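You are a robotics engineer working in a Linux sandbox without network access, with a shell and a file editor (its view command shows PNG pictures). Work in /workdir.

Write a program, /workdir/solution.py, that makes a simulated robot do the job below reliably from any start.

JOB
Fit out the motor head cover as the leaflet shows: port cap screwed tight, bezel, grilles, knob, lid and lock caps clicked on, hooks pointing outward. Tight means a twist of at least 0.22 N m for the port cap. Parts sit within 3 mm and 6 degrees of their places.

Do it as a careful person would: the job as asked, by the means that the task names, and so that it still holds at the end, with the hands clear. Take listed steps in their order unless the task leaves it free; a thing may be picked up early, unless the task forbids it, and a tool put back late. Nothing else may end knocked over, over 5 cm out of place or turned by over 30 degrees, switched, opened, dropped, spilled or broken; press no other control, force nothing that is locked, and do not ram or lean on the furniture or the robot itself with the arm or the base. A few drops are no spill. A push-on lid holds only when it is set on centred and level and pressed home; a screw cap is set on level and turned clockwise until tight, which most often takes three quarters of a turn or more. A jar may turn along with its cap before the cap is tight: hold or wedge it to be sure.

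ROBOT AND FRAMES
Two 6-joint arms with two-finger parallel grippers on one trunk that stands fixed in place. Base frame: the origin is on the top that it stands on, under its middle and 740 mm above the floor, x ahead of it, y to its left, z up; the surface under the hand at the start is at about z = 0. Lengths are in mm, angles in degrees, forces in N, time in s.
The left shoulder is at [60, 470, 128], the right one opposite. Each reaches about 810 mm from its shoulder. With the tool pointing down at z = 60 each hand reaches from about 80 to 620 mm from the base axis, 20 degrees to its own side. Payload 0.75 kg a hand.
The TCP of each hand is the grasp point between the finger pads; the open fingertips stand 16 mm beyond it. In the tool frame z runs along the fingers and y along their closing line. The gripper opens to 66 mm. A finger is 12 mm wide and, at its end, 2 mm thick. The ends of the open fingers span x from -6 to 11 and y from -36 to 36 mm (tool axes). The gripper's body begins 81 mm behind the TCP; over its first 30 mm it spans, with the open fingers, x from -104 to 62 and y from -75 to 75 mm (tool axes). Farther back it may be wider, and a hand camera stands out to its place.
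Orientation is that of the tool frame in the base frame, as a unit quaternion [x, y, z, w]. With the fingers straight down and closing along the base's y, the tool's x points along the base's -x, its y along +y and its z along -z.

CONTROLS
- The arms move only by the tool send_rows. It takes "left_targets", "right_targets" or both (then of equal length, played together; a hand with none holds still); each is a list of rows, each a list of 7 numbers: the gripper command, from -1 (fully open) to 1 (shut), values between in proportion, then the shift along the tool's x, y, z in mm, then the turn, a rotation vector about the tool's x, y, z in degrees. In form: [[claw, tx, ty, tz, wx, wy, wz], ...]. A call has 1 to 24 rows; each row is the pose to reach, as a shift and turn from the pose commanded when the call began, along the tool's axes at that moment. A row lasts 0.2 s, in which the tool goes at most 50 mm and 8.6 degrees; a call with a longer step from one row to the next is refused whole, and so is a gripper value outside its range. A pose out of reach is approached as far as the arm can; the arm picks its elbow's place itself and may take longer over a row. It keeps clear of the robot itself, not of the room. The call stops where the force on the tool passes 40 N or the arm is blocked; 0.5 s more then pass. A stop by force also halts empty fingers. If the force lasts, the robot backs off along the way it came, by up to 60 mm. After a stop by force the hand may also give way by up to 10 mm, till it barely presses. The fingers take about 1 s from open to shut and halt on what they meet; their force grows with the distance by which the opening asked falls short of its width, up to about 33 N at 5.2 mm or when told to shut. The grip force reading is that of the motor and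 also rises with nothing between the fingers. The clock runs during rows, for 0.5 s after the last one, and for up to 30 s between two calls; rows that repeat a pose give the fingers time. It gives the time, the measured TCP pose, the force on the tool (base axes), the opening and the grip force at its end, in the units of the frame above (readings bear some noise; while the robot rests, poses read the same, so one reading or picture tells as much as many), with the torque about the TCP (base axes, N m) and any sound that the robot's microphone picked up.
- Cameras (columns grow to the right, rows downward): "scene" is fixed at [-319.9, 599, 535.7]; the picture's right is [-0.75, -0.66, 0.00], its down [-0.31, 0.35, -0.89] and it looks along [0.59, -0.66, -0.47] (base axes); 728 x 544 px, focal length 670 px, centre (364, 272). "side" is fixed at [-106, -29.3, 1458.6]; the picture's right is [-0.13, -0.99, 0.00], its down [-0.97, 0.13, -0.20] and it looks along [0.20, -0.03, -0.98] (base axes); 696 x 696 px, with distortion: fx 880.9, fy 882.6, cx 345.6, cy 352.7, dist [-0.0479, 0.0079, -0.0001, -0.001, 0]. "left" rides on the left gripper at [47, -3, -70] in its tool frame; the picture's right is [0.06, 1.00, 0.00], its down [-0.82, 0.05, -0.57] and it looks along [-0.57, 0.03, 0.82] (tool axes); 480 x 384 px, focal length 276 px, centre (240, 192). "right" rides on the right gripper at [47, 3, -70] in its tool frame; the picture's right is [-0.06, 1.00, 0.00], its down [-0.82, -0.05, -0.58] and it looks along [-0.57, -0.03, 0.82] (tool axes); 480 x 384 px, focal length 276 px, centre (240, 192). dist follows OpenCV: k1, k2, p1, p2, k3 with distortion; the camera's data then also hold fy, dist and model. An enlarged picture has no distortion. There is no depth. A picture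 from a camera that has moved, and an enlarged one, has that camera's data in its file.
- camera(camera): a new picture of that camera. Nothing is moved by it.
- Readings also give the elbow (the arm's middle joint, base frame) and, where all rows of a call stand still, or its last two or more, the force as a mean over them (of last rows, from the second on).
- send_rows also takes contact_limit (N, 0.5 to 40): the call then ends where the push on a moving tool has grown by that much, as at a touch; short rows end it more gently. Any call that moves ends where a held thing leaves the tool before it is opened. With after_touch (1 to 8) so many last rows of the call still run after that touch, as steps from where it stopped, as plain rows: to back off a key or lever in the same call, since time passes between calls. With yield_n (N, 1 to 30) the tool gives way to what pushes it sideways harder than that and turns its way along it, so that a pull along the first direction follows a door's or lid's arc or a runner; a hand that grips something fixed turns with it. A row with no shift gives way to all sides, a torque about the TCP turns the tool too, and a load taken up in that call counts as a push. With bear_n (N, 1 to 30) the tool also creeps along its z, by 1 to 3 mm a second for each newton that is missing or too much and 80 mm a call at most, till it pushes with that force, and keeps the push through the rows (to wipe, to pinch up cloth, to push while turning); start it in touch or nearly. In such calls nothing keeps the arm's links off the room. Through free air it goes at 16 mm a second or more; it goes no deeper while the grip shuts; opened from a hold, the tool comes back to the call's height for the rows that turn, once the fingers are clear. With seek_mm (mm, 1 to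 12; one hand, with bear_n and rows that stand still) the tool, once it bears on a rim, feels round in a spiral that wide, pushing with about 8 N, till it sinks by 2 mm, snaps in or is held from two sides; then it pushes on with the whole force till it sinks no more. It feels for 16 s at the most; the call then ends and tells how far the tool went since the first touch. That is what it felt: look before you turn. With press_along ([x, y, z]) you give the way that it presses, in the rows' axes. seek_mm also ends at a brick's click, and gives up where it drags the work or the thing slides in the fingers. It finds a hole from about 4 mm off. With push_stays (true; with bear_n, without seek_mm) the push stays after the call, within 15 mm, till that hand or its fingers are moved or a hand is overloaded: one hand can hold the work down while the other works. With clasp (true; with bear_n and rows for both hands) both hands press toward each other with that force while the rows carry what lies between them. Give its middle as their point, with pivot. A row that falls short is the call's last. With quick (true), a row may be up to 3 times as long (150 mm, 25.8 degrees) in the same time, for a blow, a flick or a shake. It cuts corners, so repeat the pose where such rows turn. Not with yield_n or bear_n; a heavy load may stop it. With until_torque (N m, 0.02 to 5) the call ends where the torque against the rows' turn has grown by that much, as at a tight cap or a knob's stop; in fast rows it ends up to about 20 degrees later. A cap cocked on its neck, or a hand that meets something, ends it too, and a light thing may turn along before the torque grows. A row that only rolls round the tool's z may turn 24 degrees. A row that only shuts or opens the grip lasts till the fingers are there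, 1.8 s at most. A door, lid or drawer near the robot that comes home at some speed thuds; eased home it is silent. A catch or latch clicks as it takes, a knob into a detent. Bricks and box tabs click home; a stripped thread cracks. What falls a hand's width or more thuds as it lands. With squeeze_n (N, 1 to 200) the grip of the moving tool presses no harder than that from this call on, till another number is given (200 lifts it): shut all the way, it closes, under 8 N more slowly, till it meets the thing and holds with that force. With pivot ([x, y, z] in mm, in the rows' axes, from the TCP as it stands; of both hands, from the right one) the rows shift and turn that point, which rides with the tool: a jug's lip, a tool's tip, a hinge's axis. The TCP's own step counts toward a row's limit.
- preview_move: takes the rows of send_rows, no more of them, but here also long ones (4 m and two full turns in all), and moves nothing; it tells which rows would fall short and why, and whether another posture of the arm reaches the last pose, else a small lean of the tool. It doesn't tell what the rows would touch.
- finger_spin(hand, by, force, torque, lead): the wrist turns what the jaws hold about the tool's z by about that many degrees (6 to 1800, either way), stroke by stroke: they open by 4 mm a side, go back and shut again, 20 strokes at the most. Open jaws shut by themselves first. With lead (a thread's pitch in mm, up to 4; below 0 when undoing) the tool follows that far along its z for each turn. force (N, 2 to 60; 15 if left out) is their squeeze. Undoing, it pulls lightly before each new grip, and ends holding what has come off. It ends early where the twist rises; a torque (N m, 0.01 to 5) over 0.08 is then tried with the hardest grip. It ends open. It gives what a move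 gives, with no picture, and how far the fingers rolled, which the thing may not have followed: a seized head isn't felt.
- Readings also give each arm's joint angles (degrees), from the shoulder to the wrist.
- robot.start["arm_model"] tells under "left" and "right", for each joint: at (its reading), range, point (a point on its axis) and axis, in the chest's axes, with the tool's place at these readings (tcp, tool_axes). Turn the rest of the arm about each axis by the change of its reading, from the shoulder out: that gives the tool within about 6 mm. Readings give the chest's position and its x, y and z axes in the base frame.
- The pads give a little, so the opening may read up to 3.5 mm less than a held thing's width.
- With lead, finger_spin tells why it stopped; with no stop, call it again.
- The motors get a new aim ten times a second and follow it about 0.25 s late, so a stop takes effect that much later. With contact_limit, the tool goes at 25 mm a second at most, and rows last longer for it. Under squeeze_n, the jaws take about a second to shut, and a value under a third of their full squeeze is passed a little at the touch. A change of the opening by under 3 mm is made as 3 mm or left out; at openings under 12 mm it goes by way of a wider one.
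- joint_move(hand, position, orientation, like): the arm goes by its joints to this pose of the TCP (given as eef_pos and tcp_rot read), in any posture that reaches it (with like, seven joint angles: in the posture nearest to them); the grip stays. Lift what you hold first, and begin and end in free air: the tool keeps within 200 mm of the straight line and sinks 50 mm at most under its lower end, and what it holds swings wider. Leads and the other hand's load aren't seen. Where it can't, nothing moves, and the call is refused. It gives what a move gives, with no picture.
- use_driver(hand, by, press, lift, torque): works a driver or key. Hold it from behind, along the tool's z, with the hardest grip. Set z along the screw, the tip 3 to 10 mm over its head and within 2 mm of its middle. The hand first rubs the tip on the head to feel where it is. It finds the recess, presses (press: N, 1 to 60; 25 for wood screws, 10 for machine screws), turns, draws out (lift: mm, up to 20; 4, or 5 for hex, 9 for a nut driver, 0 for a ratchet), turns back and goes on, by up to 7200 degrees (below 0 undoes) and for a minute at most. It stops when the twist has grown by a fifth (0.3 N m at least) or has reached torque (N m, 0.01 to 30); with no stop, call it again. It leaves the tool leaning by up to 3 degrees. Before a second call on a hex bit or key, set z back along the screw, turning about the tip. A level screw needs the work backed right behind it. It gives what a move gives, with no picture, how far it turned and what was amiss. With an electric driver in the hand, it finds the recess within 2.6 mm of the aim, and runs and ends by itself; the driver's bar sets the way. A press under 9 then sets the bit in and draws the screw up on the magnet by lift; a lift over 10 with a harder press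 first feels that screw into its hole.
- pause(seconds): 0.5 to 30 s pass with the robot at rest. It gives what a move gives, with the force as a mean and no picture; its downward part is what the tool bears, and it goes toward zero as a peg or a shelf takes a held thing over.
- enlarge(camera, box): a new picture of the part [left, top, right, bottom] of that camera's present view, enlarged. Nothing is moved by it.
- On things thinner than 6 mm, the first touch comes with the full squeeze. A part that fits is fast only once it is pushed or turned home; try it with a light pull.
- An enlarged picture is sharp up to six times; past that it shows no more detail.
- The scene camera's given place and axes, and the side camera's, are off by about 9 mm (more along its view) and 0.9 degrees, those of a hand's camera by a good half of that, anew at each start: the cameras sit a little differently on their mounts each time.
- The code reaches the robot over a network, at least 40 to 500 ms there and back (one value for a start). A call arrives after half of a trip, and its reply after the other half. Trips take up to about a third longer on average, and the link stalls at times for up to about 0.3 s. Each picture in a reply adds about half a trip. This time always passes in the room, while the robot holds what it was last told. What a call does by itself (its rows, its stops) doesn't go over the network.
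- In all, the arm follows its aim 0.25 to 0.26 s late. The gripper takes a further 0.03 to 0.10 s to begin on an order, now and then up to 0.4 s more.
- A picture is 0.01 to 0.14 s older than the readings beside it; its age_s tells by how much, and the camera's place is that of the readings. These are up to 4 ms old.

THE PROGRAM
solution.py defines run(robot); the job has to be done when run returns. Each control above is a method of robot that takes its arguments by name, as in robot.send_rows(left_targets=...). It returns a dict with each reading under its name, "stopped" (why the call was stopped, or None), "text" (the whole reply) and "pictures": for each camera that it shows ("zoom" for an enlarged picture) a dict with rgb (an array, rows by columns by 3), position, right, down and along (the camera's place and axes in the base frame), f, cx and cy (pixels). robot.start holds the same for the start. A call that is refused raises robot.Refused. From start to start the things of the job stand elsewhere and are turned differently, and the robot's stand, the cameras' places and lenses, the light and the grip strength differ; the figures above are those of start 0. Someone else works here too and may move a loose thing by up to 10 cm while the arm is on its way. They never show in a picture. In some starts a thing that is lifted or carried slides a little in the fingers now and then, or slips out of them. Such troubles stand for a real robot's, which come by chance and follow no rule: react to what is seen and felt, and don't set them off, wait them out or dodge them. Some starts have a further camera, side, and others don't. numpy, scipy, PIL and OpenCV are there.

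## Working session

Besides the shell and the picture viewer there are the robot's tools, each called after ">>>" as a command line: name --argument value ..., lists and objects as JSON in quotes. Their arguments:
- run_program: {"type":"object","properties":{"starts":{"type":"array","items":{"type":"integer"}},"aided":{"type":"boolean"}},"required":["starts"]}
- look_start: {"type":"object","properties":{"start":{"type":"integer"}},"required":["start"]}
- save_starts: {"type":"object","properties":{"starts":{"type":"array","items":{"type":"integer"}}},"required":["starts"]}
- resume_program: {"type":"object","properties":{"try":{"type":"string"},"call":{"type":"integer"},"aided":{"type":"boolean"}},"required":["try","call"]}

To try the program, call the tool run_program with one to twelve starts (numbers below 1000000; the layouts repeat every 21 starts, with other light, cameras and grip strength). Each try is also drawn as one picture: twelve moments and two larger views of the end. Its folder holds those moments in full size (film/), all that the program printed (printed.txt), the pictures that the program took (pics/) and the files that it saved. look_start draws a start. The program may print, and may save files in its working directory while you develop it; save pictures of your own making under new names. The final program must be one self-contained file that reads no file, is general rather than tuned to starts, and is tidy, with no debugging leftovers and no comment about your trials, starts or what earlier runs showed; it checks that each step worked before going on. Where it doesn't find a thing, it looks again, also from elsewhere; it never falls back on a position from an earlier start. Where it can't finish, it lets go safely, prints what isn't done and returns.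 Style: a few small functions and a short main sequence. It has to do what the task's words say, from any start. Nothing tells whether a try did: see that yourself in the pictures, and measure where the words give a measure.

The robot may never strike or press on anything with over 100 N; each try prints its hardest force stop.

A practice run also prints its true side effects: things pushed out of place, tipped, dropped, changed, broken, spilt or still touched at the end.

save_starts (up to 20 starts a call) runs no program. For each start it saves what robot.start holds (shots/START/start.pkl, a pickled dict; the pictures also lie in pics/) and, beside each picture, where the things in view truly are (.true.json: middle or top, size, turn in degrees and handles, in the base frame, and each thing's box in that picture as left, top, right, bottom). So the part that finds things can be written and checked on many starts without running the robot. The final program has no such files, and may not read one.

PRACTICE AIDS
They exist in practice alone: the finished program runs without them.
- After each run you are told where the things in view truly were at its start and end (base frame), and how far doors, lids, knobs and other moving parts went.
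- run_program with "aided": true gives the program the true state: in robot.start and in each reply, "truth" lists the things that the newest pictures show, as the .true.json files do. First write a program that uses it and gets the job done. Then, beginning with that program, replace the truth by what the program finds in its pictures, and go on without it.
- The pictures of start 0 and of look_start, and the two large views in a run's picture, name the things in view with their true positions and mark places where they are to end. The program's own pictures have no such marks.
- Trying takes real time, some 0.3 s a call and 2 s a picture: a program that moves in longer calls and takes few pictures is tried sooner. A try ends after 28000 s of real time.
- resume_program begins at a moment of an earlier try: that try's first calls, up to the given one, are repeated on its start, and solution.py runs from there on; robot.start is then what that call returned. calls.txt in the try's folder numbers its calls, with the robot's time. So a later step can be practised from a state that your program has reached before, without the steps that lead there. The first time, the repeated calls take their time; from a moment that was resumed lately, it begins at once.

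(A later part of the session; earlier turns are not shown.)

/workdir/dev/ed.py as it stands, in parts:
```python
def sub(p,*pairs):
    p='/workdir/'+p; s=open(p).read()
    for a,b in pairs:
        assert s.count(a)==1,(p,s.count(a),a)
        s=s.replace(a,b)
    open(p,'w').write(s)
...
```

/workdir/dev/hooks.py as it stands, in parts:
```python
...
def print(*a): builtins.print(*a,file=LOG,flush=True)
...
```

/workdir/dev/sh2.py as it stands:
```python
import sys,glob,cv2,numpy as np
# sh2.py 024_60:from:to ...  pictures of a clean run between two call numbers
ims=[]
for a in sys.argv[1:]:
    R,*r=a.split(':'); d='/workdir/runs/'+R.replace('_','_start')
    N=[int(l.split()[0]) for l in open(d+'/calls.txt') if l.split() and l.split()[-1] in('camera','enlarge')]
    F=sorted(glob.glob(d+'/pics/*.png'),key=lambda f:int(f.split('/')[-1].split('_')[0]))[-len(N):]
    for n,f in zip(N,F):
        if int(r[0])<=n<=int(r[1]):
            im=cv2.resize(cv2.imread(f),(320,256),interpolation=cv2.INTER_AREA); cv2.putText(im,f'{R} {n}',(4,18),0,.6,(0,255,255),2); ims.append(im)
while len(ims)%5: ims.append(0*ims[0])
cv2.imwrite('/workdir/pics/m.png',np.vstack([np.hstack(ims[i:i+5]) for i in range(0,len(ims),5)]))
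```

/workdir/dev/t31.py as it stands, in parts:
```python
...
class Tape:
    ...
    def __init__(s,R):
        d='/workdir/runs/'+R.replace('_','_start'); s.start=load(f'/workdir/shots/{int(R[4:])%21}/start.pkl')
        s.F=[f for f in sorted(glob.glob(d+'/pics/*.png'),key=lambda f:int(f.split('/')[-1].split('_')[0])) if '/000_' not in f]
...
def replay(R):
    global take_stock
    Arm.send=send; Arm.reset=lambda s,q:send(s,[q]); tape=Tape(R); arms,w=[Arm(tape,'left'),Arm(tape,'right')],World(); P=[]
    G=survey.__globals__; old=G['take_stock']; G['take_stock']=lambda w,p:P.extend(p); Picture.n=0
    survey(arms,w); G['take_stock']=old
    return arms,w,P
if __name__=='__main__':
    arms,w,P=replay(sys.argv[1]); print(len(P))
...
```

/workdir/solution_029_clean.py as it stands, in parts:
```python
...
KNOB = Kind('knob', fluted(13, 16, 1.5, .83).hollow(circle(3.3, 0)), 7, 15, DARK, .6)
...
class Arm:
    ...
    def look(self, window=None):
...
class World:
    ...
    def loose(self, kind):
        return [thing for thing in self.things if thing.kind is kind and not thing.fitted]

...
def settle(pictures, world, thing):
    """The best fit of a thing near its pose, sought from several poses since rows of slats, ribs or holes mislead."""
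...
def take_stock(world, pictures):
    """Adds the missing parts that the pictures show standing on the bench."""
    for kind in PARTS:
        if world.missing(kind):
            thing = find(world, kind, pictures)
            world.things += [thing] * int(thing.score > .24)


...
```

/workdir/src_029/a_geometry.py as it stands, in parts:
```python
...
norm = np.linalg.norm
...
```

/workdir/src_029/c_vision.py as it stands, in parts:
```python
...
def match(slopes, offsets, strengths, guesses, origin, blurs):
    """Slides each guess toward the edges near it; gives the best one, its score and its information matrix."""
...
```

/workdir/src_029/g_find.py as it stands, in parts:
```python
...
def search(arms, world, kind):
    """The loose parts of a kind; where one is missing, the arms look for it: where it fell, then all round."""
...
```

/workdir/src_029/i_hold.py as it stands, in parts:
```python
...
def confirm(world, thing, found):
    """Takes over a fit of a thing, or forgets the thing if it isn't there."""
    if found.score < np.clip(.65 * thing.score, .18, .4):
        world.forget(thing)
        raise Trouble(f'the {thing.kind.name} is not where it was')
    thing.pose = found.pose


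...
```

View /workdir/pics/m.png

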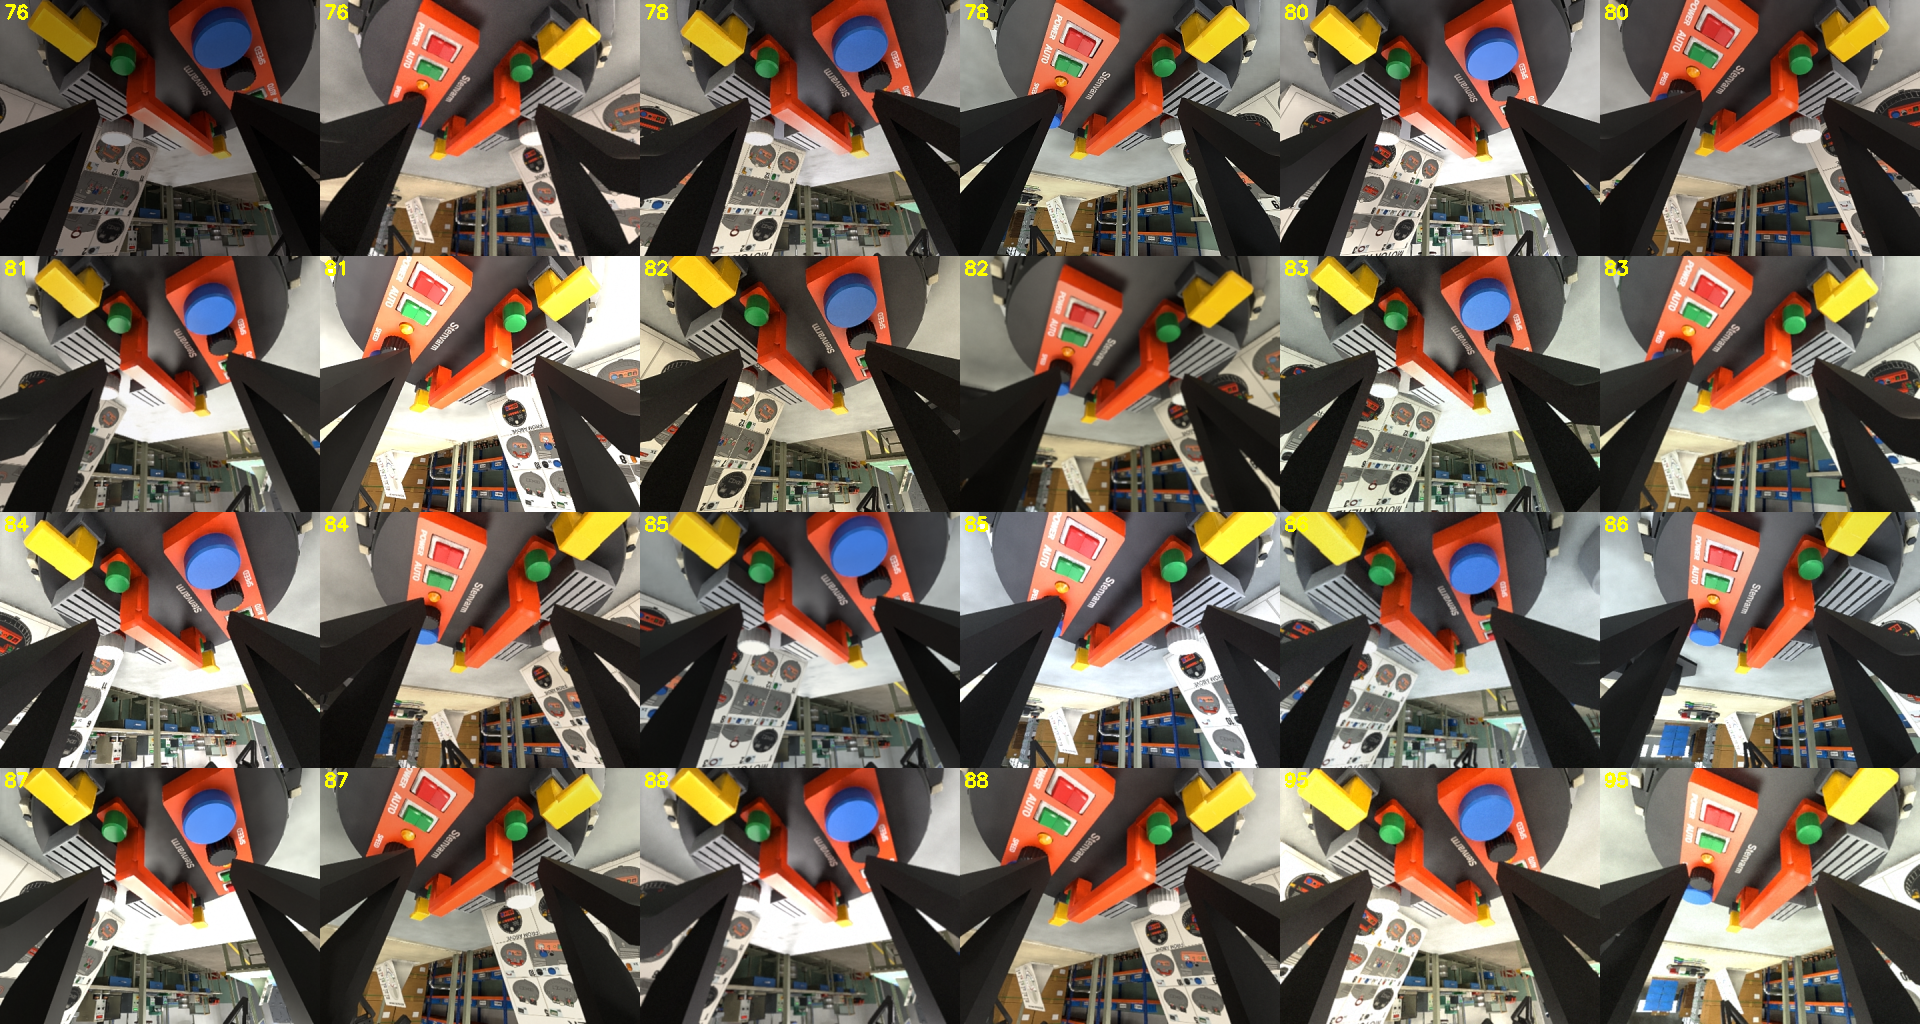

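```bash
cd /workdir && python3 dev/sh2.py 029_81:538:547 029_81:572:581 029_82:436:444 029_82:472:482 029_85:460:468 029_85:500:508 029_85:626:648 029_85:686:694 && python3 -c "
import cv2;print(cv2.imread('pics/m.png').shape)"
```

```text
(1280, 1600, 3)
```

View /workdir/pics/m.png

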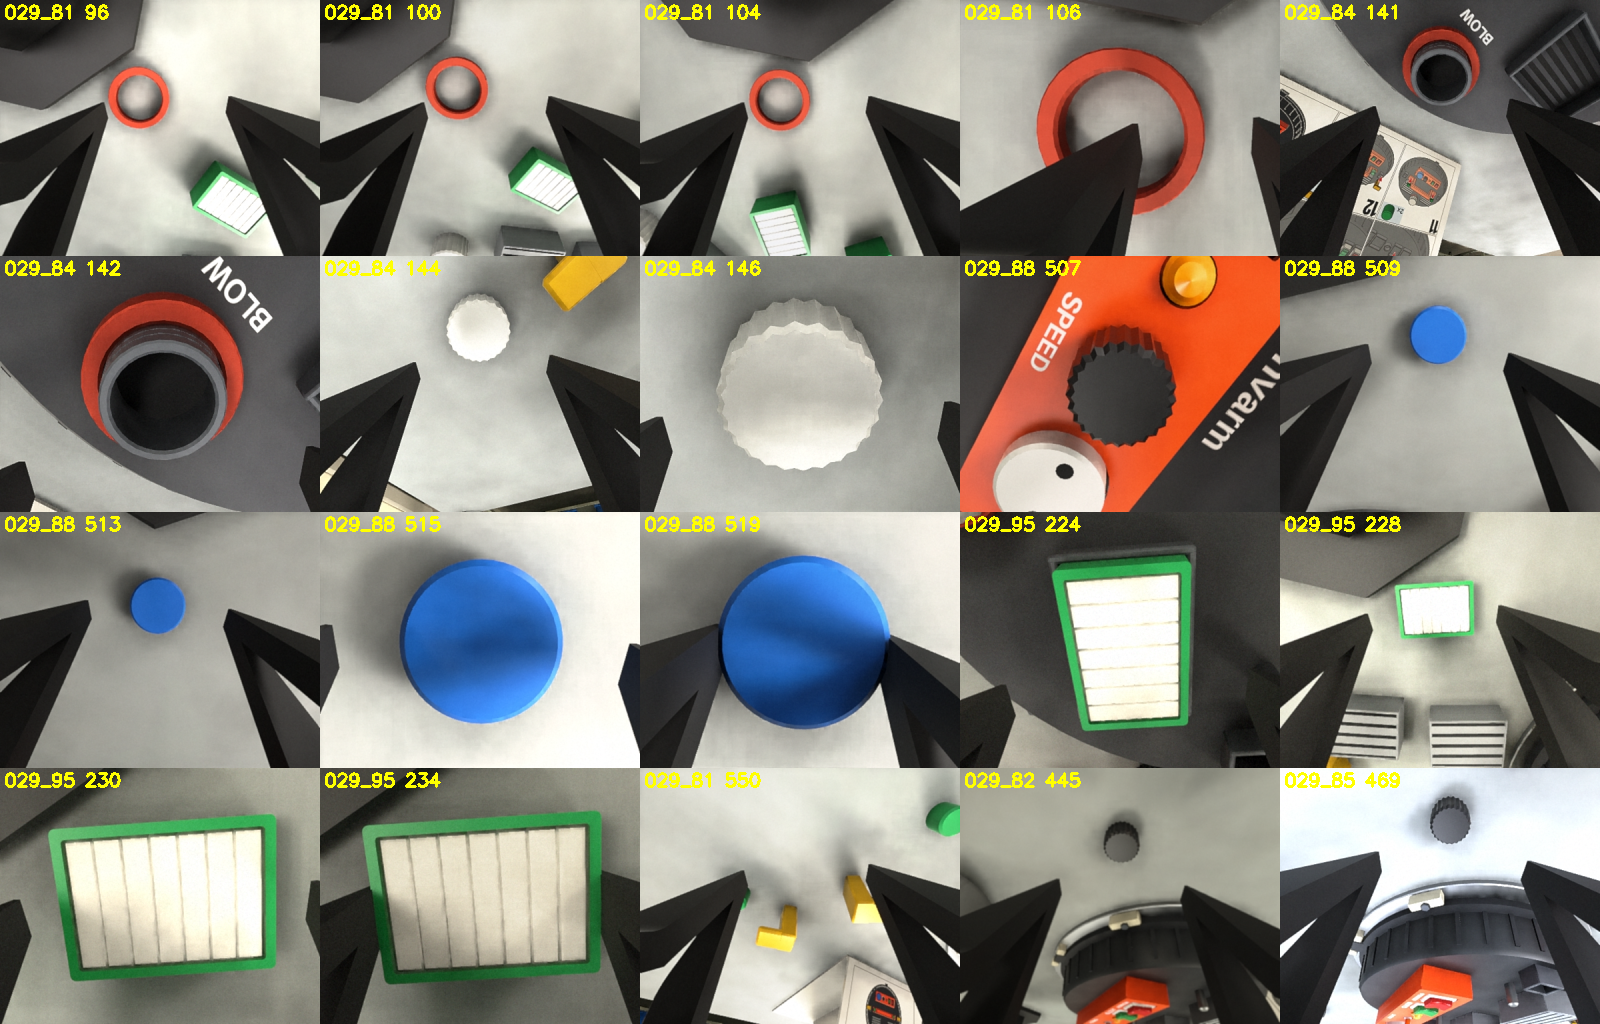

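```bash
cd /workdir && cmp solution.py solution_029_clean.py && cat > solution.py <<'E'
def run(robot):
    s = robot.start
    print(s.get('stopped'), '|', s['text'][:260].replace('\n', ' '))
    for h in ('left', 'right'):
        print(h, s[h + '_eef_pos'], s[h + '_ft_force'], s[h + '_opening'], s[h + '_joint angles'])
E
python3 dev/sh2.py 029_81:94:108 029_84:126:146 029_88:500:520 029_95:218:234 029_81:548:550 029_82:444:446 029_85:468:470
```

```text
(no output)
```

>>> resume_program --try "029_start81" --call 97

```text
start 81: the program ran to its end; ended at 215 s after 0 calls; force stops 0; side effects: none; picture: runs/030_start81/film.png
truly, at the start (base frame, mm): red rocker switch middle [207.0, 225.0, 14.0], turned -89.0 degrees; green rocker switch middle [111.0, 278.0, 14.0], turned -79.0 degrees; pilot lens middle [315.0, 261.0, 12.0], turned -53.0 degrees; speed controller middle [117.0, 333.0, 16.0], turned -83.0 degrees; tool outlet middle [317.0, 493.0, 15.0], turned -102.0 degrees; port seal middle [136.0, -357.0, 5.0], turned -71.0 degrees; cover handle middle [459.0, 312.0, 30.0], turned -75.0 degrees; exhaust filter middle [156.0, -172.0, 10.0], turned -101.0 degrees; cord hook middle [450.0, -196.0, 21.0], turned 119.0 degrees; exhaust filter middle [201.0, -264.0, 10.0], turned -109.0 degrees; cord hook middle [517.0, -250.0, 21.0], turned -77.0 degrees; switch bezel middle [375.0, 310.0, 11.0], turned -85.0 degrees; speed knob middle [208.0, 325.0, 8.0], turned -92.0 degrees; outlet lid middle [241.0, 378.0, 7.0], turned -81.0 degrees; port cap middle [326.0, -334.0, 11.0], turned -90.0 degrees; exhaust grille middle [304.0, -153.0, 12.0], turned -78.0 degrees
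truly, at the end (base frame, mm): red rocker switch middle [207.0, 225.0, 14.0], turned -89.0 degrees; green rocker switch middle [111.0, 278.0, 14.0], turned -79.0 degrees; pilot lens middle [315.0, 261.0, 12.0], turned -53.0 degrees; speed controller middle [117.0, 333.0, 16.0], turned -83.0 degrees; tool outlet middle [317.0, 493.0, 15.0], turned -102.0 degrees; port seal middle [136.0, -357.0, 5.0], turned -71.0 degrees; cover handle middle [459.0, 312.0, 30.0], turned -75.0 degrees; exhaust filter middle [156.0, -172.0, 10.0], turned -101.0 degrees; cord hook middle [450.0, -196.0, 21.0], turned 119.0 degrees; exhaust filter middle [201.0, -264.0, 10.0], turned -109.0 degrees; cord hook middle [517.0, -250.0, 21.0], turned -77.0 degrees; switch bezel middle [375.0, 310.0, 11.0], turned -85.0 degrees; speed knob middle [208.0, 325.0, 8.0], turned -92.0 degrees; outlet lid middle [241.0, 378.0, 7.0], turned -81.0 degrees; port cap middle [326.0, -334.0, 11.0], turned -90.0 degrees; exhaust grille middle [304.0, -153.0, 12.0], turned -78.0 degrees
None | t: 214.6 left_eef_pos: [337.2, 454.3, 215.9] left_tcp_rot: [0.045, 0.974, 0.03, -0.222] left_ft_force: [-0.5, 0.2, 0.9] left_moment: [0.0, 0.0, 0.01] left_opening: 66.0 left_finger_force: 0.0 left_joint angles: [5.0, 1.3, 0.0, 94.7, -2.6, 109.9, -0.7] left_elb
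left [337.2, 454.3, 215.9] [-0.5, 0.2, 0.9] 66.0 [5.0, 1.3, 0.0, 94.7, -2.6, 109.9, -0.7]
right [139.0, -330.8, 39.6] [-0.2, 1.0, 1.9] 27.8 [48.6, -13.9, 0.0, 146.5, 10.7, 62.3, 30.0]
```

>>> resume_program --try "029_start84" --call 136

```text
start 84: the program ran to its end; ended at 262 s after 0 calls; force stops 1, the hardest at 40 N; side effects: wh seal is still touched; picture: runs/031_start84/film.png
truly, at the start (base frame, mm): red rocker switch middle [98.0, 34.0, 14.0], turned -77.0 degrees; green rocker switch middle [203.0, 176.0, 14.0], turned -89.0 degrees; pilot lens middle [257.0, 166.0, 12.0], turned -80.0 degrees; speed controller middle [164.0, 278.0, 16.0], turned -77.0 degrees; tool outlet middle [92.0, 270.0, 15.0], turned -79.0 degrees; port seal middle [204.0, -535.0, 5.0], turned -110.0 degrees; cover handle middle [424.0, 185.0, 30.0], turned -103.0 degrees; exhaust filter middle [150.0, -328.0, 10.0], turned -99.0 degrees; cord hook middle [432.0, -372.0, 21.0], turned 81.0 degrees; exhaust filter middle [49.0, -317.0, 10.0], turned -54.0 degrees; cord hook middle [426.0, -440.0, 21.0], turned -72.0 degrees; switch bezel middle [326.0, 213.0, 11.0], turned -92.0 degrees; speed knob middle [250.0, 208.0, 8.0], turned -115.0 degrees; outlet lid middle [143.0, 205.0, 7.0], turned -102.0 degrees; port cap middle [433.0, -503.0, 11.0], turned -72.0 degrees; exhaust grille middle [267.0, -345.0, 12.0], turned -72.0 degrees
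truly, at the end (base frame, mm): red rocker switch middle [98.0, 34.0, 14.0], turned -77.0 degrees; green rocker switch middle [203.0, 176.0, 14.0], turned -89.0 degrees; pilot lens middle [257.0, 166.0, 12.0], turned -80.0 degrees; speed controller middle [164.0, 278.0, 16.0], turned -77.0 degrees; tool outlet middle [92.0, 270.0, 15.0], turned -79.0 degrees; port seal middle [390.0, -100.0, 61.0], turned 7.0 degrees; cover handle middle [424.0, 185.0, 30.0], turned -103.0 degrees; exhaust filter middle [150.0, -328.0, 10.0], turned -99.0 degrees; cord hook middle [432.0, -372.0, 21.0], turned 81.0 degrees; exhaust filter middle [49.0, -317.0, 10.0], turned -54.0 degrees; cord hook middle [426.0, -440.0, 21.0], turned -72.0 degrees; switch bezel middle [326.0, 213.0, 11.0], turned -92.0 degrees; speed knob middle [250.0, 208.0, 8.0], turned -115.0 degrees; outlet lid middle [143.0, 205.0, 7.0], turned -102.0 degrees; port cap middle [433.0, -503.0, 11.0], turned -72.0 degrees; exhaust grille middle [267.0, -345.0, 12.0], turned -72.0 degrees
stopped in row 2 (right hand): the force on the tool passed its limit at 40 N (the readings are from after the stop); the commanded pose is now the measured one | t: 261.7 left_eef_pos: [334.7, 441.7, 213.7] left_tcp_rot: [0.03, 0.973, 0.001, -0.228] left_ft_force: [-0.6, -0.2, 0.3] left_moment: [0.04, 0.0, 0.0] left_opening: 65.9 left_finger_force: 0.0 left_joint angles: [4.9, 1.3, 0.0, 95.2, 1.4, 109.8, 1.5] left_elbo
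left [334.7, 441.7, 213.7] [-0.6, -0.2, 0.3] 65.9 [4.9, 1.3, 0.0, 95.2, 1.4, 109.8, 1.5]
right [392.6, -85.8, 81.1] [-1.7, -1.9, 1.3] 37.8 [50.7, 28.1, 0.0, 78.6, -4.2, 65.6, 4.8]
```

>>> resume_program --try "029_start88" --call 510

```text
start 88: the program ran to its end; ended at 757 s after 0 calls; force stops 0; side effects: none; picture: runs/032_start88/film.png
truly, at the start (base frame, mm): red rocker switch middle [112.0, 133.0, 14.0], turned -121.0 degrees; green rocker switch middle [154.0, 285.0, 14.0], turned -83.0 degrees; pilot lens middle [157.0, 185.0, 12.0], turned -98.0 degrees; speed controller middle [104.0, 271.0, 16.0], turned -67.0 degrees; tool outlet middle [288.0, 502.0, 15.0], turned -89.0 degrees; port seal middle [130.0, -267.0, 5.0], turned -50.0 degrees; cover handle middle [478.0, 387.0, 30.0], turned -90.0 degrees; exhaust filter middle [248.0, -154.0, 10.0], turned -67.0 degrees; cord hook middle [527.0, -123.0, 21.0], turned 58.0 degrees; exhaust filter middle [156.0, -164.0, 10.0], turned -103.0 degrees; cord hook middle [486.0, -248.0, 21.0], turned -87.0 degrees; switch bezel middle [370.0, 375.0, 11.0], turned -93.0 degrees; speed knob middle [346.0, 243.0, 8.0], turned -86.0 degrees; outlet lid middle [212.0, 415.0, 7.0], turned -102.0 degrees; port cap middle [464.0, -356.0, 11.0], turned -63.0 degrees; exhaust grille middle [320.0, -174.0, 12.0], turned -84.0 degrees
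truly, at the end (base frame, mm): red rocker switch middle [266.0, 114.0, 70.0], turned -90.0 degrees; green rocker switch middle [266.0, 86.0, 70.0], turned -89.0 degrees; pilot lens middle [266.0, 62.0, 68.0], turned -113.0 degrees; speed controller middle [266.0, 34.0, 72.0], turned -90.0 degrees; tool outlet middle [266.0, -4.0, 71.0], turned -90.0 degrees; port seal middle [439.0, 52.0, 60.0], turned 4.0 degrees; cover handle middle [478.0, 387.0, 30.0], turned -90.0 degrees; exhaust filter middle [390.0, 113.0, 66.0], turned -89.0 degrees; cord hook middle [527.0, -123.0, 21.0], turned 58.0 degrees; exhaust filter middle [391.0, -10.0, 66.0], turned -90.0 degrees; cord hook middle [486.0, -248.0, 21.0], turned -87.0 degrees; switch bezel middle [267.0, 51.0, 67.0], turned -89.0 degrees; speed knob middle [266.0, 34.0, 86.0], turned -105.0 degrees; outlet lid middle [212.0, 415.0, 7.0], turned -102.0 degrees; port cap middle [439.0, 52.0, 76.0], turned 39.0 degrees; exhaust grille middle [391.0, -11.0, 68.0], turned -90.0 degrees
None | t: 756.9 left_eef_pos: [208.7, 407.5, 41.9] left_tcp_rot: [0.515, 0.855, 0.019, -0.051] left_ft_force: [2.1, -0.3, 1.5] left_moment: [0.0, 0.06, 0.02] left_opening: 61.7 left_finger_force: 0.2 left_joint angles: [26.1, -21.1, 0.0, 150.1, -3.2, 56.7, -34.3] lef
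left [208.7, 407.5, 41.9] [2.1, -0.3, 1.5] 61.7 [26.1, -21.1, 0.0, 150.1, -3.2, 56.7, -34.3]
right [339.3, -426.7, 212.6] [0.0, -0.2, 0.5] 66.0 [5.1, 1.1, 0.0, 95.1, 5.4, 107.9, 3.3]
```

>>> resume_program --try "029_start95" --call 225

```text
start 95: the program ran to its end; ended at 447 s after 0 calls; force stops 0; side effects: none; picture: runs/033_start95/film.png
truly, at the start (base frame, mm): red rocker switch middle [119.0, 95.0, 14.0], turned -89.0 degrees; green rocker switch middle [194.0, 87.0, 14.0], turned -106.0 degrees; pilot lens middle [229.0, 143.0, 12.0], turned -100.0 degrees; speed controller middle [149.0, 251.0, 16.0], turned -74.0 degrees; tool outlet middle [72.0, 227.0, 15.0], turned -129.0 degrees; port seal middle [220.0, -517.0, 5.0], turned -57.0 degrees; cover handle middle [392.0, 168.0, 30.0], turned -85.0 degrees; exhaust filter middle [78.0, -222.0, 10.0], turned -118.0 degrees; cord hook middle [401.0, -299.0, 21.0], turned 98.0 degrees; exhaust filter middle [158.0, -372.0, 10.0], turned -73.0 degrees; cord hook middle [341.0, -442.0, 21.0], turned -56.0 degrees; switch bezel middle [328.0, 219.0, 11.0], turned -88.0 degrees; speed knob middle [338.0, 82.0, 8.0], turned -114.0 degrees; outlet lid middle [241.0, 258.0, 7.0], turned -63.0 degrees; port cap middle [311.0, -509.0, 11.0], turned -125.0 degrees; exhaust grille middle [265.0, -319.0, 12.0], turned -76.0 degrees
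truly, at the end (base frame, mm): red rocker switch middle [119.0, 95.0, 14.0], turned -89.0 degrees; green rocker switch middle [194.0, 87.0, 14.0], turned -106.0 degrees; pilot lens middle [229.0, 143.0, 12.0], turned -100.0 degrees; speed controller middle [149.0, 251.0, 16.0], turned -74.0 degrees; tool outlet middle [72.0, 227.0, 15.0], turned -129.0 degrees; port seal middle [389.0, -102.0, 60.0], turned 49.0 degrees; cover handle middle [392.0, 168.0, 30.0], turned -85.0 degrees; exhaust filter middle [342.0, -40.0, 66.0], turned -90.0 degrees; cord hook middle [401.0, -299.0, 21.0], turned 98.0 degrees; exhaust filter middle [158.0, -372.0, 10.0], turned -73.0 degrees; cord hook middle [341.0, -442.0, 21.0], turned -56.0 degrees; switch bezel middle [328.0, 219.0, 11.0], turned -88.0 degrees; speed knob middle [338.0, 82.0, 8.0], turned -114.0 degrees; outlet lid middle [241.0, 258.0, 7.0], turned -63.0 degrees; port cap middle [389.0, -102.0, 76.0], turned -67.0 degrees; exhaust grille middle [265.0, -319.0, 12.0], turned -76.0 degrees
None | t: 446.5 left_eef_pos: [344.4, 435.5, 212.4] left_tcp_rot: [0.064, 0.979, -0.02, -0.194] left_ft_force: [0.1, 0.2, 0.6] left_moment: [0.0, -0.02, 0.03] left_opening: 66.0 left_finger_force: 0.0 left_joint angles: [5.0, 0.8, 0.0, 95.0, 2.8, 106.6, -2.2] left_el
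left [344.4, 435.5, 212.4] [0.1, 0.2, 0.6] 66.0 [5.0, 0.8, 0.0, 95.0, 2.8, 106.6, -2.2]
right [154.9, -348.6, 76.3] [2.1, 3.2, 0.2] 66.0 [68.3, -22.2, 0.0, 145.0, -13.3, 71.4, -38.2]
```

```bash
cd /workdir && cp solution_029_clean.py solution.py && wc -l solution.py
```

```text
1750 solution.py
```

View /workdir/pics/m.png

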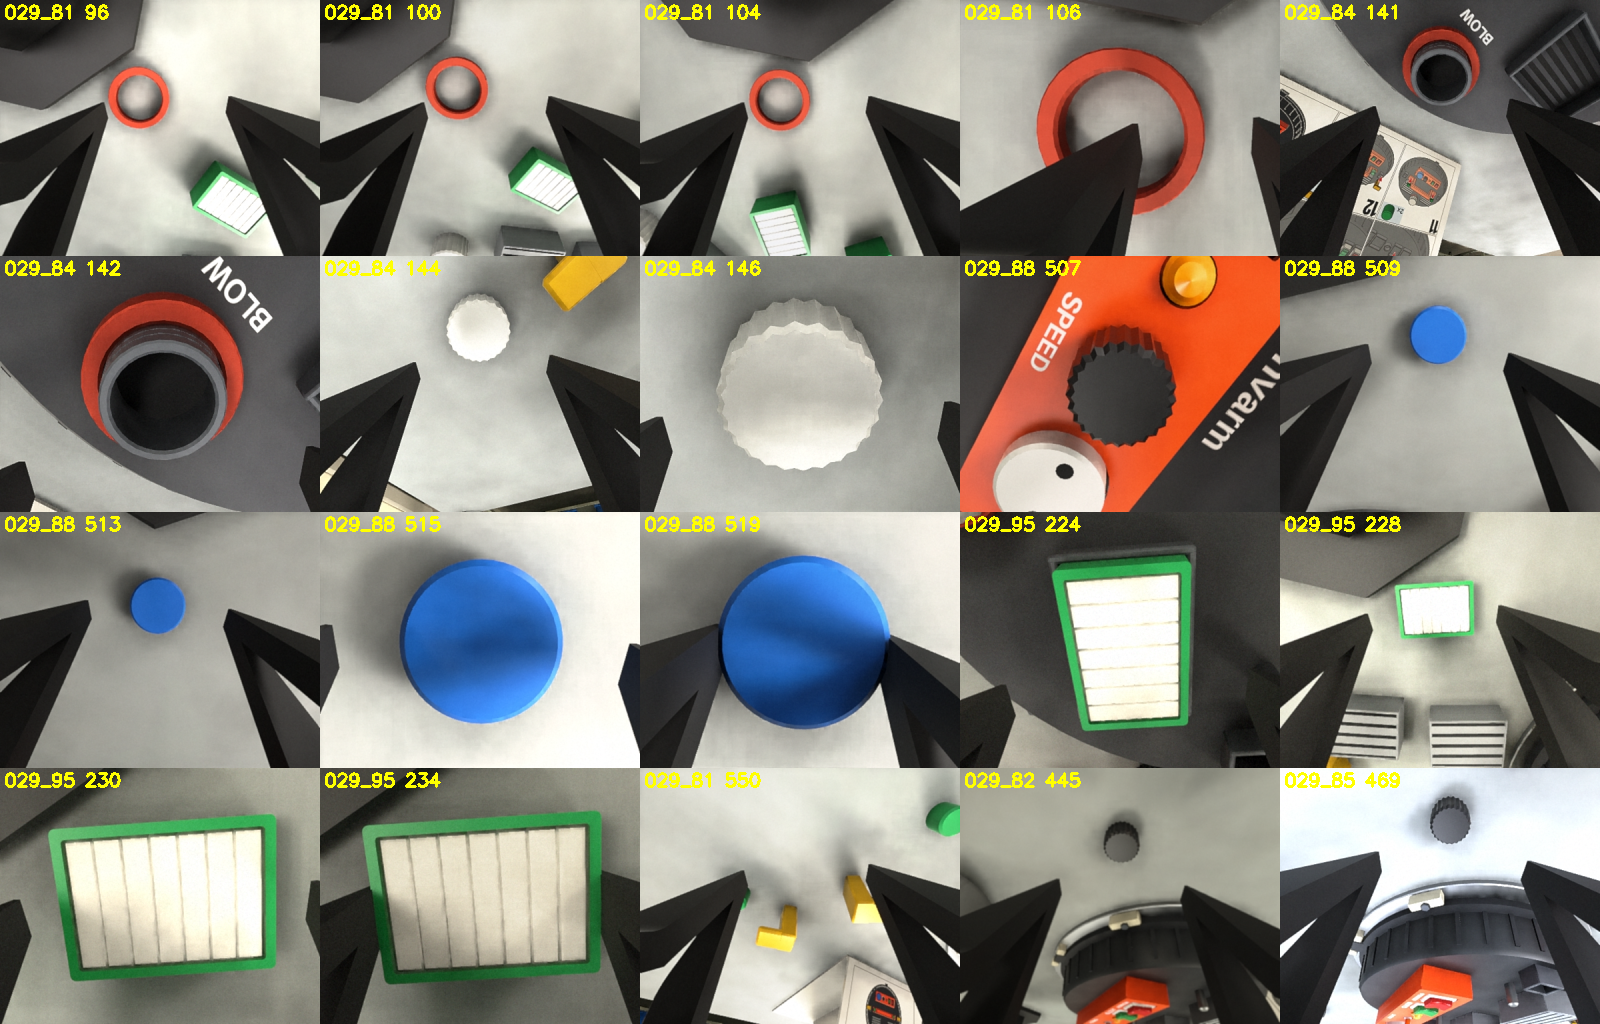

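```bash
cd /workdir && cmp solution.py solution_029_clean.py && grep -n "detail" src/a_geometry.py && cd dev && export PYTHONPATH=.:$PYTHONPATH && cat > t35.py <<'E'
from t31 import *
def at(R,arms,n):
    d='/workdir/runs/'+R.replace('_','_start'); N=[int(l.split()[0]) for l in open(d+'/calls.txt') if l.split() and l.split()[-1] in('camera','enlarge')]
    f=Tape(R).F[N.index(n)]; a=arms['right' in f]; a.robot.F=[f]; a.opening=66; return a.look()
if __name__=='__main__':
  for R,n in('029_82',445),('029_85',469):
    arms,w,P=replay(R); take_stock(w,P); th=w.loose(KNOB)[0]; w.things=[th]; p=at(R,arms,n); f=settle([p],w,th)
    D=KNOB.shape.detail; KNOB.shape.detail=None; g=settle([p],w,th); KNOB.shape.detail=D
    print(R,'survey %.2f track %.2f coarse %.2f'%(th.score,f.score,g.score),(f.pose-th.pose)[:3,3],(g.pose-th.pose)[:3,3],norm((p.pose-th.pose)[:3,3]))
E
timeout 400 python3 t35.py
```

```text
119:        self.detail = self      # what it looks like from close by
152:        for shape in {self, self.detail}:
184:        edges = (self.detail if spacing * norm(eye) < 1.6 else self).edgesTraceback (most recent call last):
  File "/workdir/dev/t35.py", line 8, in <module>
    D=KNOB.shape.detail; KNOB.shape.detail=None; g=settle([p],w,th); KNOB.shape.detail=D
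                                                   ~~~~~~^^^^^^^^^^
  File "<string>", line 1092, in settle
  File "<string>", line 1087, in best_near
  File "<string>", line 1087, in <genexpr>
  File "<string>", line 1072, in measure
  File "<string>", line 471, in fit
  File "<string>", line 425, in trace
  File "<string>", line 184, in outline
AttributeError: 'NoneType' object has no attribute 'edges'
```

```bash
cd /workdir/dev && export PYTHONPATH=.:$PYTHONPATH && sed -i 's/KNOB.shape.detail=None/KNOB.shape.detail=KNOB.shape/' t35.py && timeout 400 python3 t35.py; sed -n 180,196p ../src/a_geometry.py
```

```text
029_82 survey 0.54 track 0.31 coarse 0.46 [-0.04  0.03 -0.22] [-0.05 -0.11 -0.27] 146.53928120375838
029_85 survey 0.56 track 0.31 coarse 0.31 [ 0.1   0.49 -0.17] [ 0.05  0.47 -0.12] 137.00610733487838
        return gaps

    def outline(self, eye, spacing):
        """Points on the edges seen from the eye, an angle apart, with the edges' directions and widths."""
        edges = (self.detail if spacing * norm(eye) < 1.6 else self).edges
        a, b, left, right = (edges[:, k:k + 3] for k in (0, 3, 6, 9))
        view = eye - (a + b) / 2
        front, other = (left * view).sum(1) > 0, (right * view).sum(1) > 0
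        shown = np.where(edges[:, 12] > 0, front ^ other, front | other)
        length = shown * norm(np.cross(b - a, view), axis=1) / (view * view).sum(1)
        ends = np.cumsum(length)
        marks = np.arange(spacing / 2, ends[-1], spacing)
        k = np.searchsorted(ends, marks)
        points = b[k] + (a - b)[k] * ((ends[k] - marks) / length[k])[:, None]
        seen = ~self.hides(points, eye)
        k = k[seen]
        return points[seen], (b - a)[k] / norm((b - a)[k], axis=1)[:, None], edges[k, 13]
```

```bash
cd /workdir && python3 - <<'E'
import glob,re,collections,numpy as np
D=collections.defaultdict(list); REJ=[]
for f in sorted(glob.glob('runs/02[23567]_*/printed.txt')):
    k=None
    for l in open(f):
        m=re.match(r'== (.*?) (left|right)',l)
        if m: k=m[1]
        m=re.search(r'track ([\d.]+)/([\d.]+) \[\s*(\S+)\s+(\S+)',l)
        if m:
            s,s0=float(m[1]),float(m[2]); d=np.hypot(float(m[3]),float(m[4])); t=np.clip(.65*s0,.18,.4)
            (D[k].append((s-t,s,s0)) if s>=t else REJ.append((f[5:8],k,s,s0,round(d))))
        m=re.search(r'near ([\d.]+)',l)
        if m:
            s=float(m[1]); (D[k].append((s-t,s,s0)) if s>=t else REJ.append((f[5:8],k+' near',s,s0)))
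for k,v in D.items(): print(k,len(v),['%.2f/%.2f'%x[1:] for x in sorted(v)[:4]])
print(*REJ,sep=' ')
E
```

```text
(no output)
```

```bash
cd /workdir && ls runs/023_start42 | grep -v '^p[0-9]' | head; head -c 300 runs/023_start42/printed.txt
```

```text
calls.txt
film
film.png
log.txt
models.pkl
pics
printed.txt
solution.py
```

```bash
cd /workdir && python3 - <<'E'
import glob,re,collections,numpy as np
D=collections.defaultdict(list); REJ=[]
for f in sorted(glob.glob('runs/02[23567]_*/log.txt')):
    k=None
    for l in open(f):
        m=re.match(r'== (.*?) (left|right)',l)
        if m: k=m[1]
        m=re.search(r'track ([\d.]+)/([\d.]+) \[\s*(\S+)\s+(\S+)',l)
        if m:
            s,s0=float(m[1]),float(m[2]); d=np.hypot(float(m[3]),float(m[4])); t=np.clip(.65*s0,.18,.4)
            (D[k].append((s-t,s,s0)) if s>=t else REJ.append((f[5:8],k,s,s0,round(d))))
        m=re.search(r'near ([\d.]+)',l)
        if m:
            s=float(m[1]); (D[k].append((s-t,s,s0)) if s>=t else REJ.append((f[5:8],k+' near',s,s0)))
for k,v in D.items(): print(k,len(v),*['%.2f/%.2f'%x[1:] for x in sorted(v)[:4]])
print('; '.join(' '.join(map(str,r)) for r in REJ if r[2]>.05))
E
```

```text
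seal 140 0.26/0.38 0.53/0.58 0.56/0.58 0.40/0.33
port cap 163 0.36/0.51 0.37/0.51 0.40/0.52 0.37/0.46
filter 254 0.48/0.61 0.46/0.57 0.44/0.51 0.48/0.57
grille 271 0.31/0.40 0.31/0.40 0.33/0.41 0.28/0.33
red switch 112 0.26/0.32 0.28/0.31 0.30/0.32 0.28/0.28
green switch 120 0.28/0.35 0.27/0.30 0.27/0.30 0.26/0.28
lens 164 0.18/0.27 0.39/0.57 0.22/0.27 0.24/0.29
controller 138 0.34/0.50 0.40/0.56 0.37/0.47 0.41/0.53
outlet 148 0.28/0.39 0.30/0.40 0.25/0.30 0.33/0.42
bezel 123 0.32/0.38 0.42/0.53 0.40/0.42 0.41/0.42
knob 146 0.29/0.44 0.35/0.52 0.35/0.51 0.35/0.50
lid 116 0.36/0.51 0.43/0.66 0.44/0.66 0.44/0.66
handle 178 0.27/0.36 0.28/0.36 0.28/0.35 0.30/0.36
lock cap 271 0.52/0.68 0.45/0.50 0.49/0.54 0.47/0.50
hook 321 0.19/0.25 0.32/0.45 0.37/0.52 0.32/0.44
023 filter 0.15 0.6 2; 025 hook 0.23 0.43 5; 025 seal 0.18 0.72 17; 025 port cap near 0.15 0.43; 025 port cap near 0.16 0.44; 025 port cap near 0.2 0.44; 025 port cap near 0.13 0.46; 025 port cap near 0.22 0.41; 025 lid 0.14 0.66 6; 025 hook 0.24 0.44 8; 025 controller 0.2 0.5 3; 025 handle 0.13 0.43 39; 025 handle 0.18 0.42 38; 025 filter 0.2 0.57 24; 025 hook 0.23 0.4 17; 025 hook near 0.2 0.45; 025 lens 0.23 0.48 14; 025 lens near 0.15 0.27; 025 lens near 0.15 0.29; 025 port cap near 0.14 0.51; 025 port cap near 0.2 0.47; 025 port cap near 0.18 0.52; 025 port cap near 0.17 0.57; 025 port cap near 0.17 0.52; 025 bezel 0.18 0.38 13; 025 grille 0.23 0.51 53; 025 port cap near 0.15 0.46; 025 port cap near 0.17 0.52; 025 port cap near 0.15 0.47; 025 port cap near 0.19 0.46; 025 port cap near 0.16 0.46; 025 controller 0.28 0.47 9; 025 hook 0.17 0.38 7; 025 hook near 0.2 0.31; 026 hook 0.23 0.42 5; 026 hook 0.14 0.28 5; 026 seal near 0.19 0.33; 026 hook 0.16 0.46 27; 026 hook 0.22 0.44 18; 026 hook 0.19 0.46 26; 026 hook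 0.18 0.44 27; 026 knob near 0.37 0.61; 026 knob near 0.35 0.61; 026 knob 0.39 0.61 1; 026 handle 0.15 0.43 38; 026 handle 0.24 0.46 47; 026 handle 0.29 0.46 46; 026 handle 0.22 0.44 48; 026 handle 0.27 0.43 42; 026 hook 0.22 0.37 3; 026 hook 0.16 0.44 26; 026 hook 0.2 0.5 28; 026 hook 0.3 0.48 27; 026 hook 0.21 0.47 26; 026 hook 0.19 0.42 25; 026 grille 0.16 0.42 20; 026 handle 0.26 0.43 35; 026 bezel near 0.33 0.53; 026 bezel 0.33 0.51 1; 026 bezel near 0.26 0.51; 026 bezel near 0.08 0.38; 026 knob 0.14 0.54 41; 026 knob 0.35 0.55 1; 026 knob 0.14 0.31 18; 026 grille near 0.21 0.33; 026 knob 0.21 0.38 17; 026 handle 0.13 0.35 35; 026 handle 0.18 0.37 43; 026 handle 0.21 0.41 30; 027 hook 0.23 0.4 31; 027 grille near 0.21 0.4; 027 filter 0.15 0.58 8; 027 filter 0.17 0.6 33
```

```bash
cd /workdir/dev && python3 - <<'E'
from ed import *
sub('src/i_hold.py',("np.clip(.65 * thing.score, .18, .4):","np.clip(.65 * thing.score, .18, .26 if thing.kind.round else .4):"))
E
cd .. && python3 dev/build.py && diff solution_029_clean.py solution.py; cp solution.py solution_034_clean.py; rm -rf src_034; cp -r src src_034; python3 -c "print([(n,n%21) for n in (89,90,91,92,93,94,96,98,100,102,103,107)])"
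```

```text
1486c1486
<     if found.score < np.clip(.65 * thing.score, .18, .4):
---
>     if found.score < np.clip(.65 * thing.score, .18, .26 if thing.kind.round else .4):
[(89, 5), (90, 6), (91, 7), (92, 8), (93, 9), (94, 10), (96, 12), (98, 14), (100, 16), (102, 18), (103, 19), (107, 2)]
```

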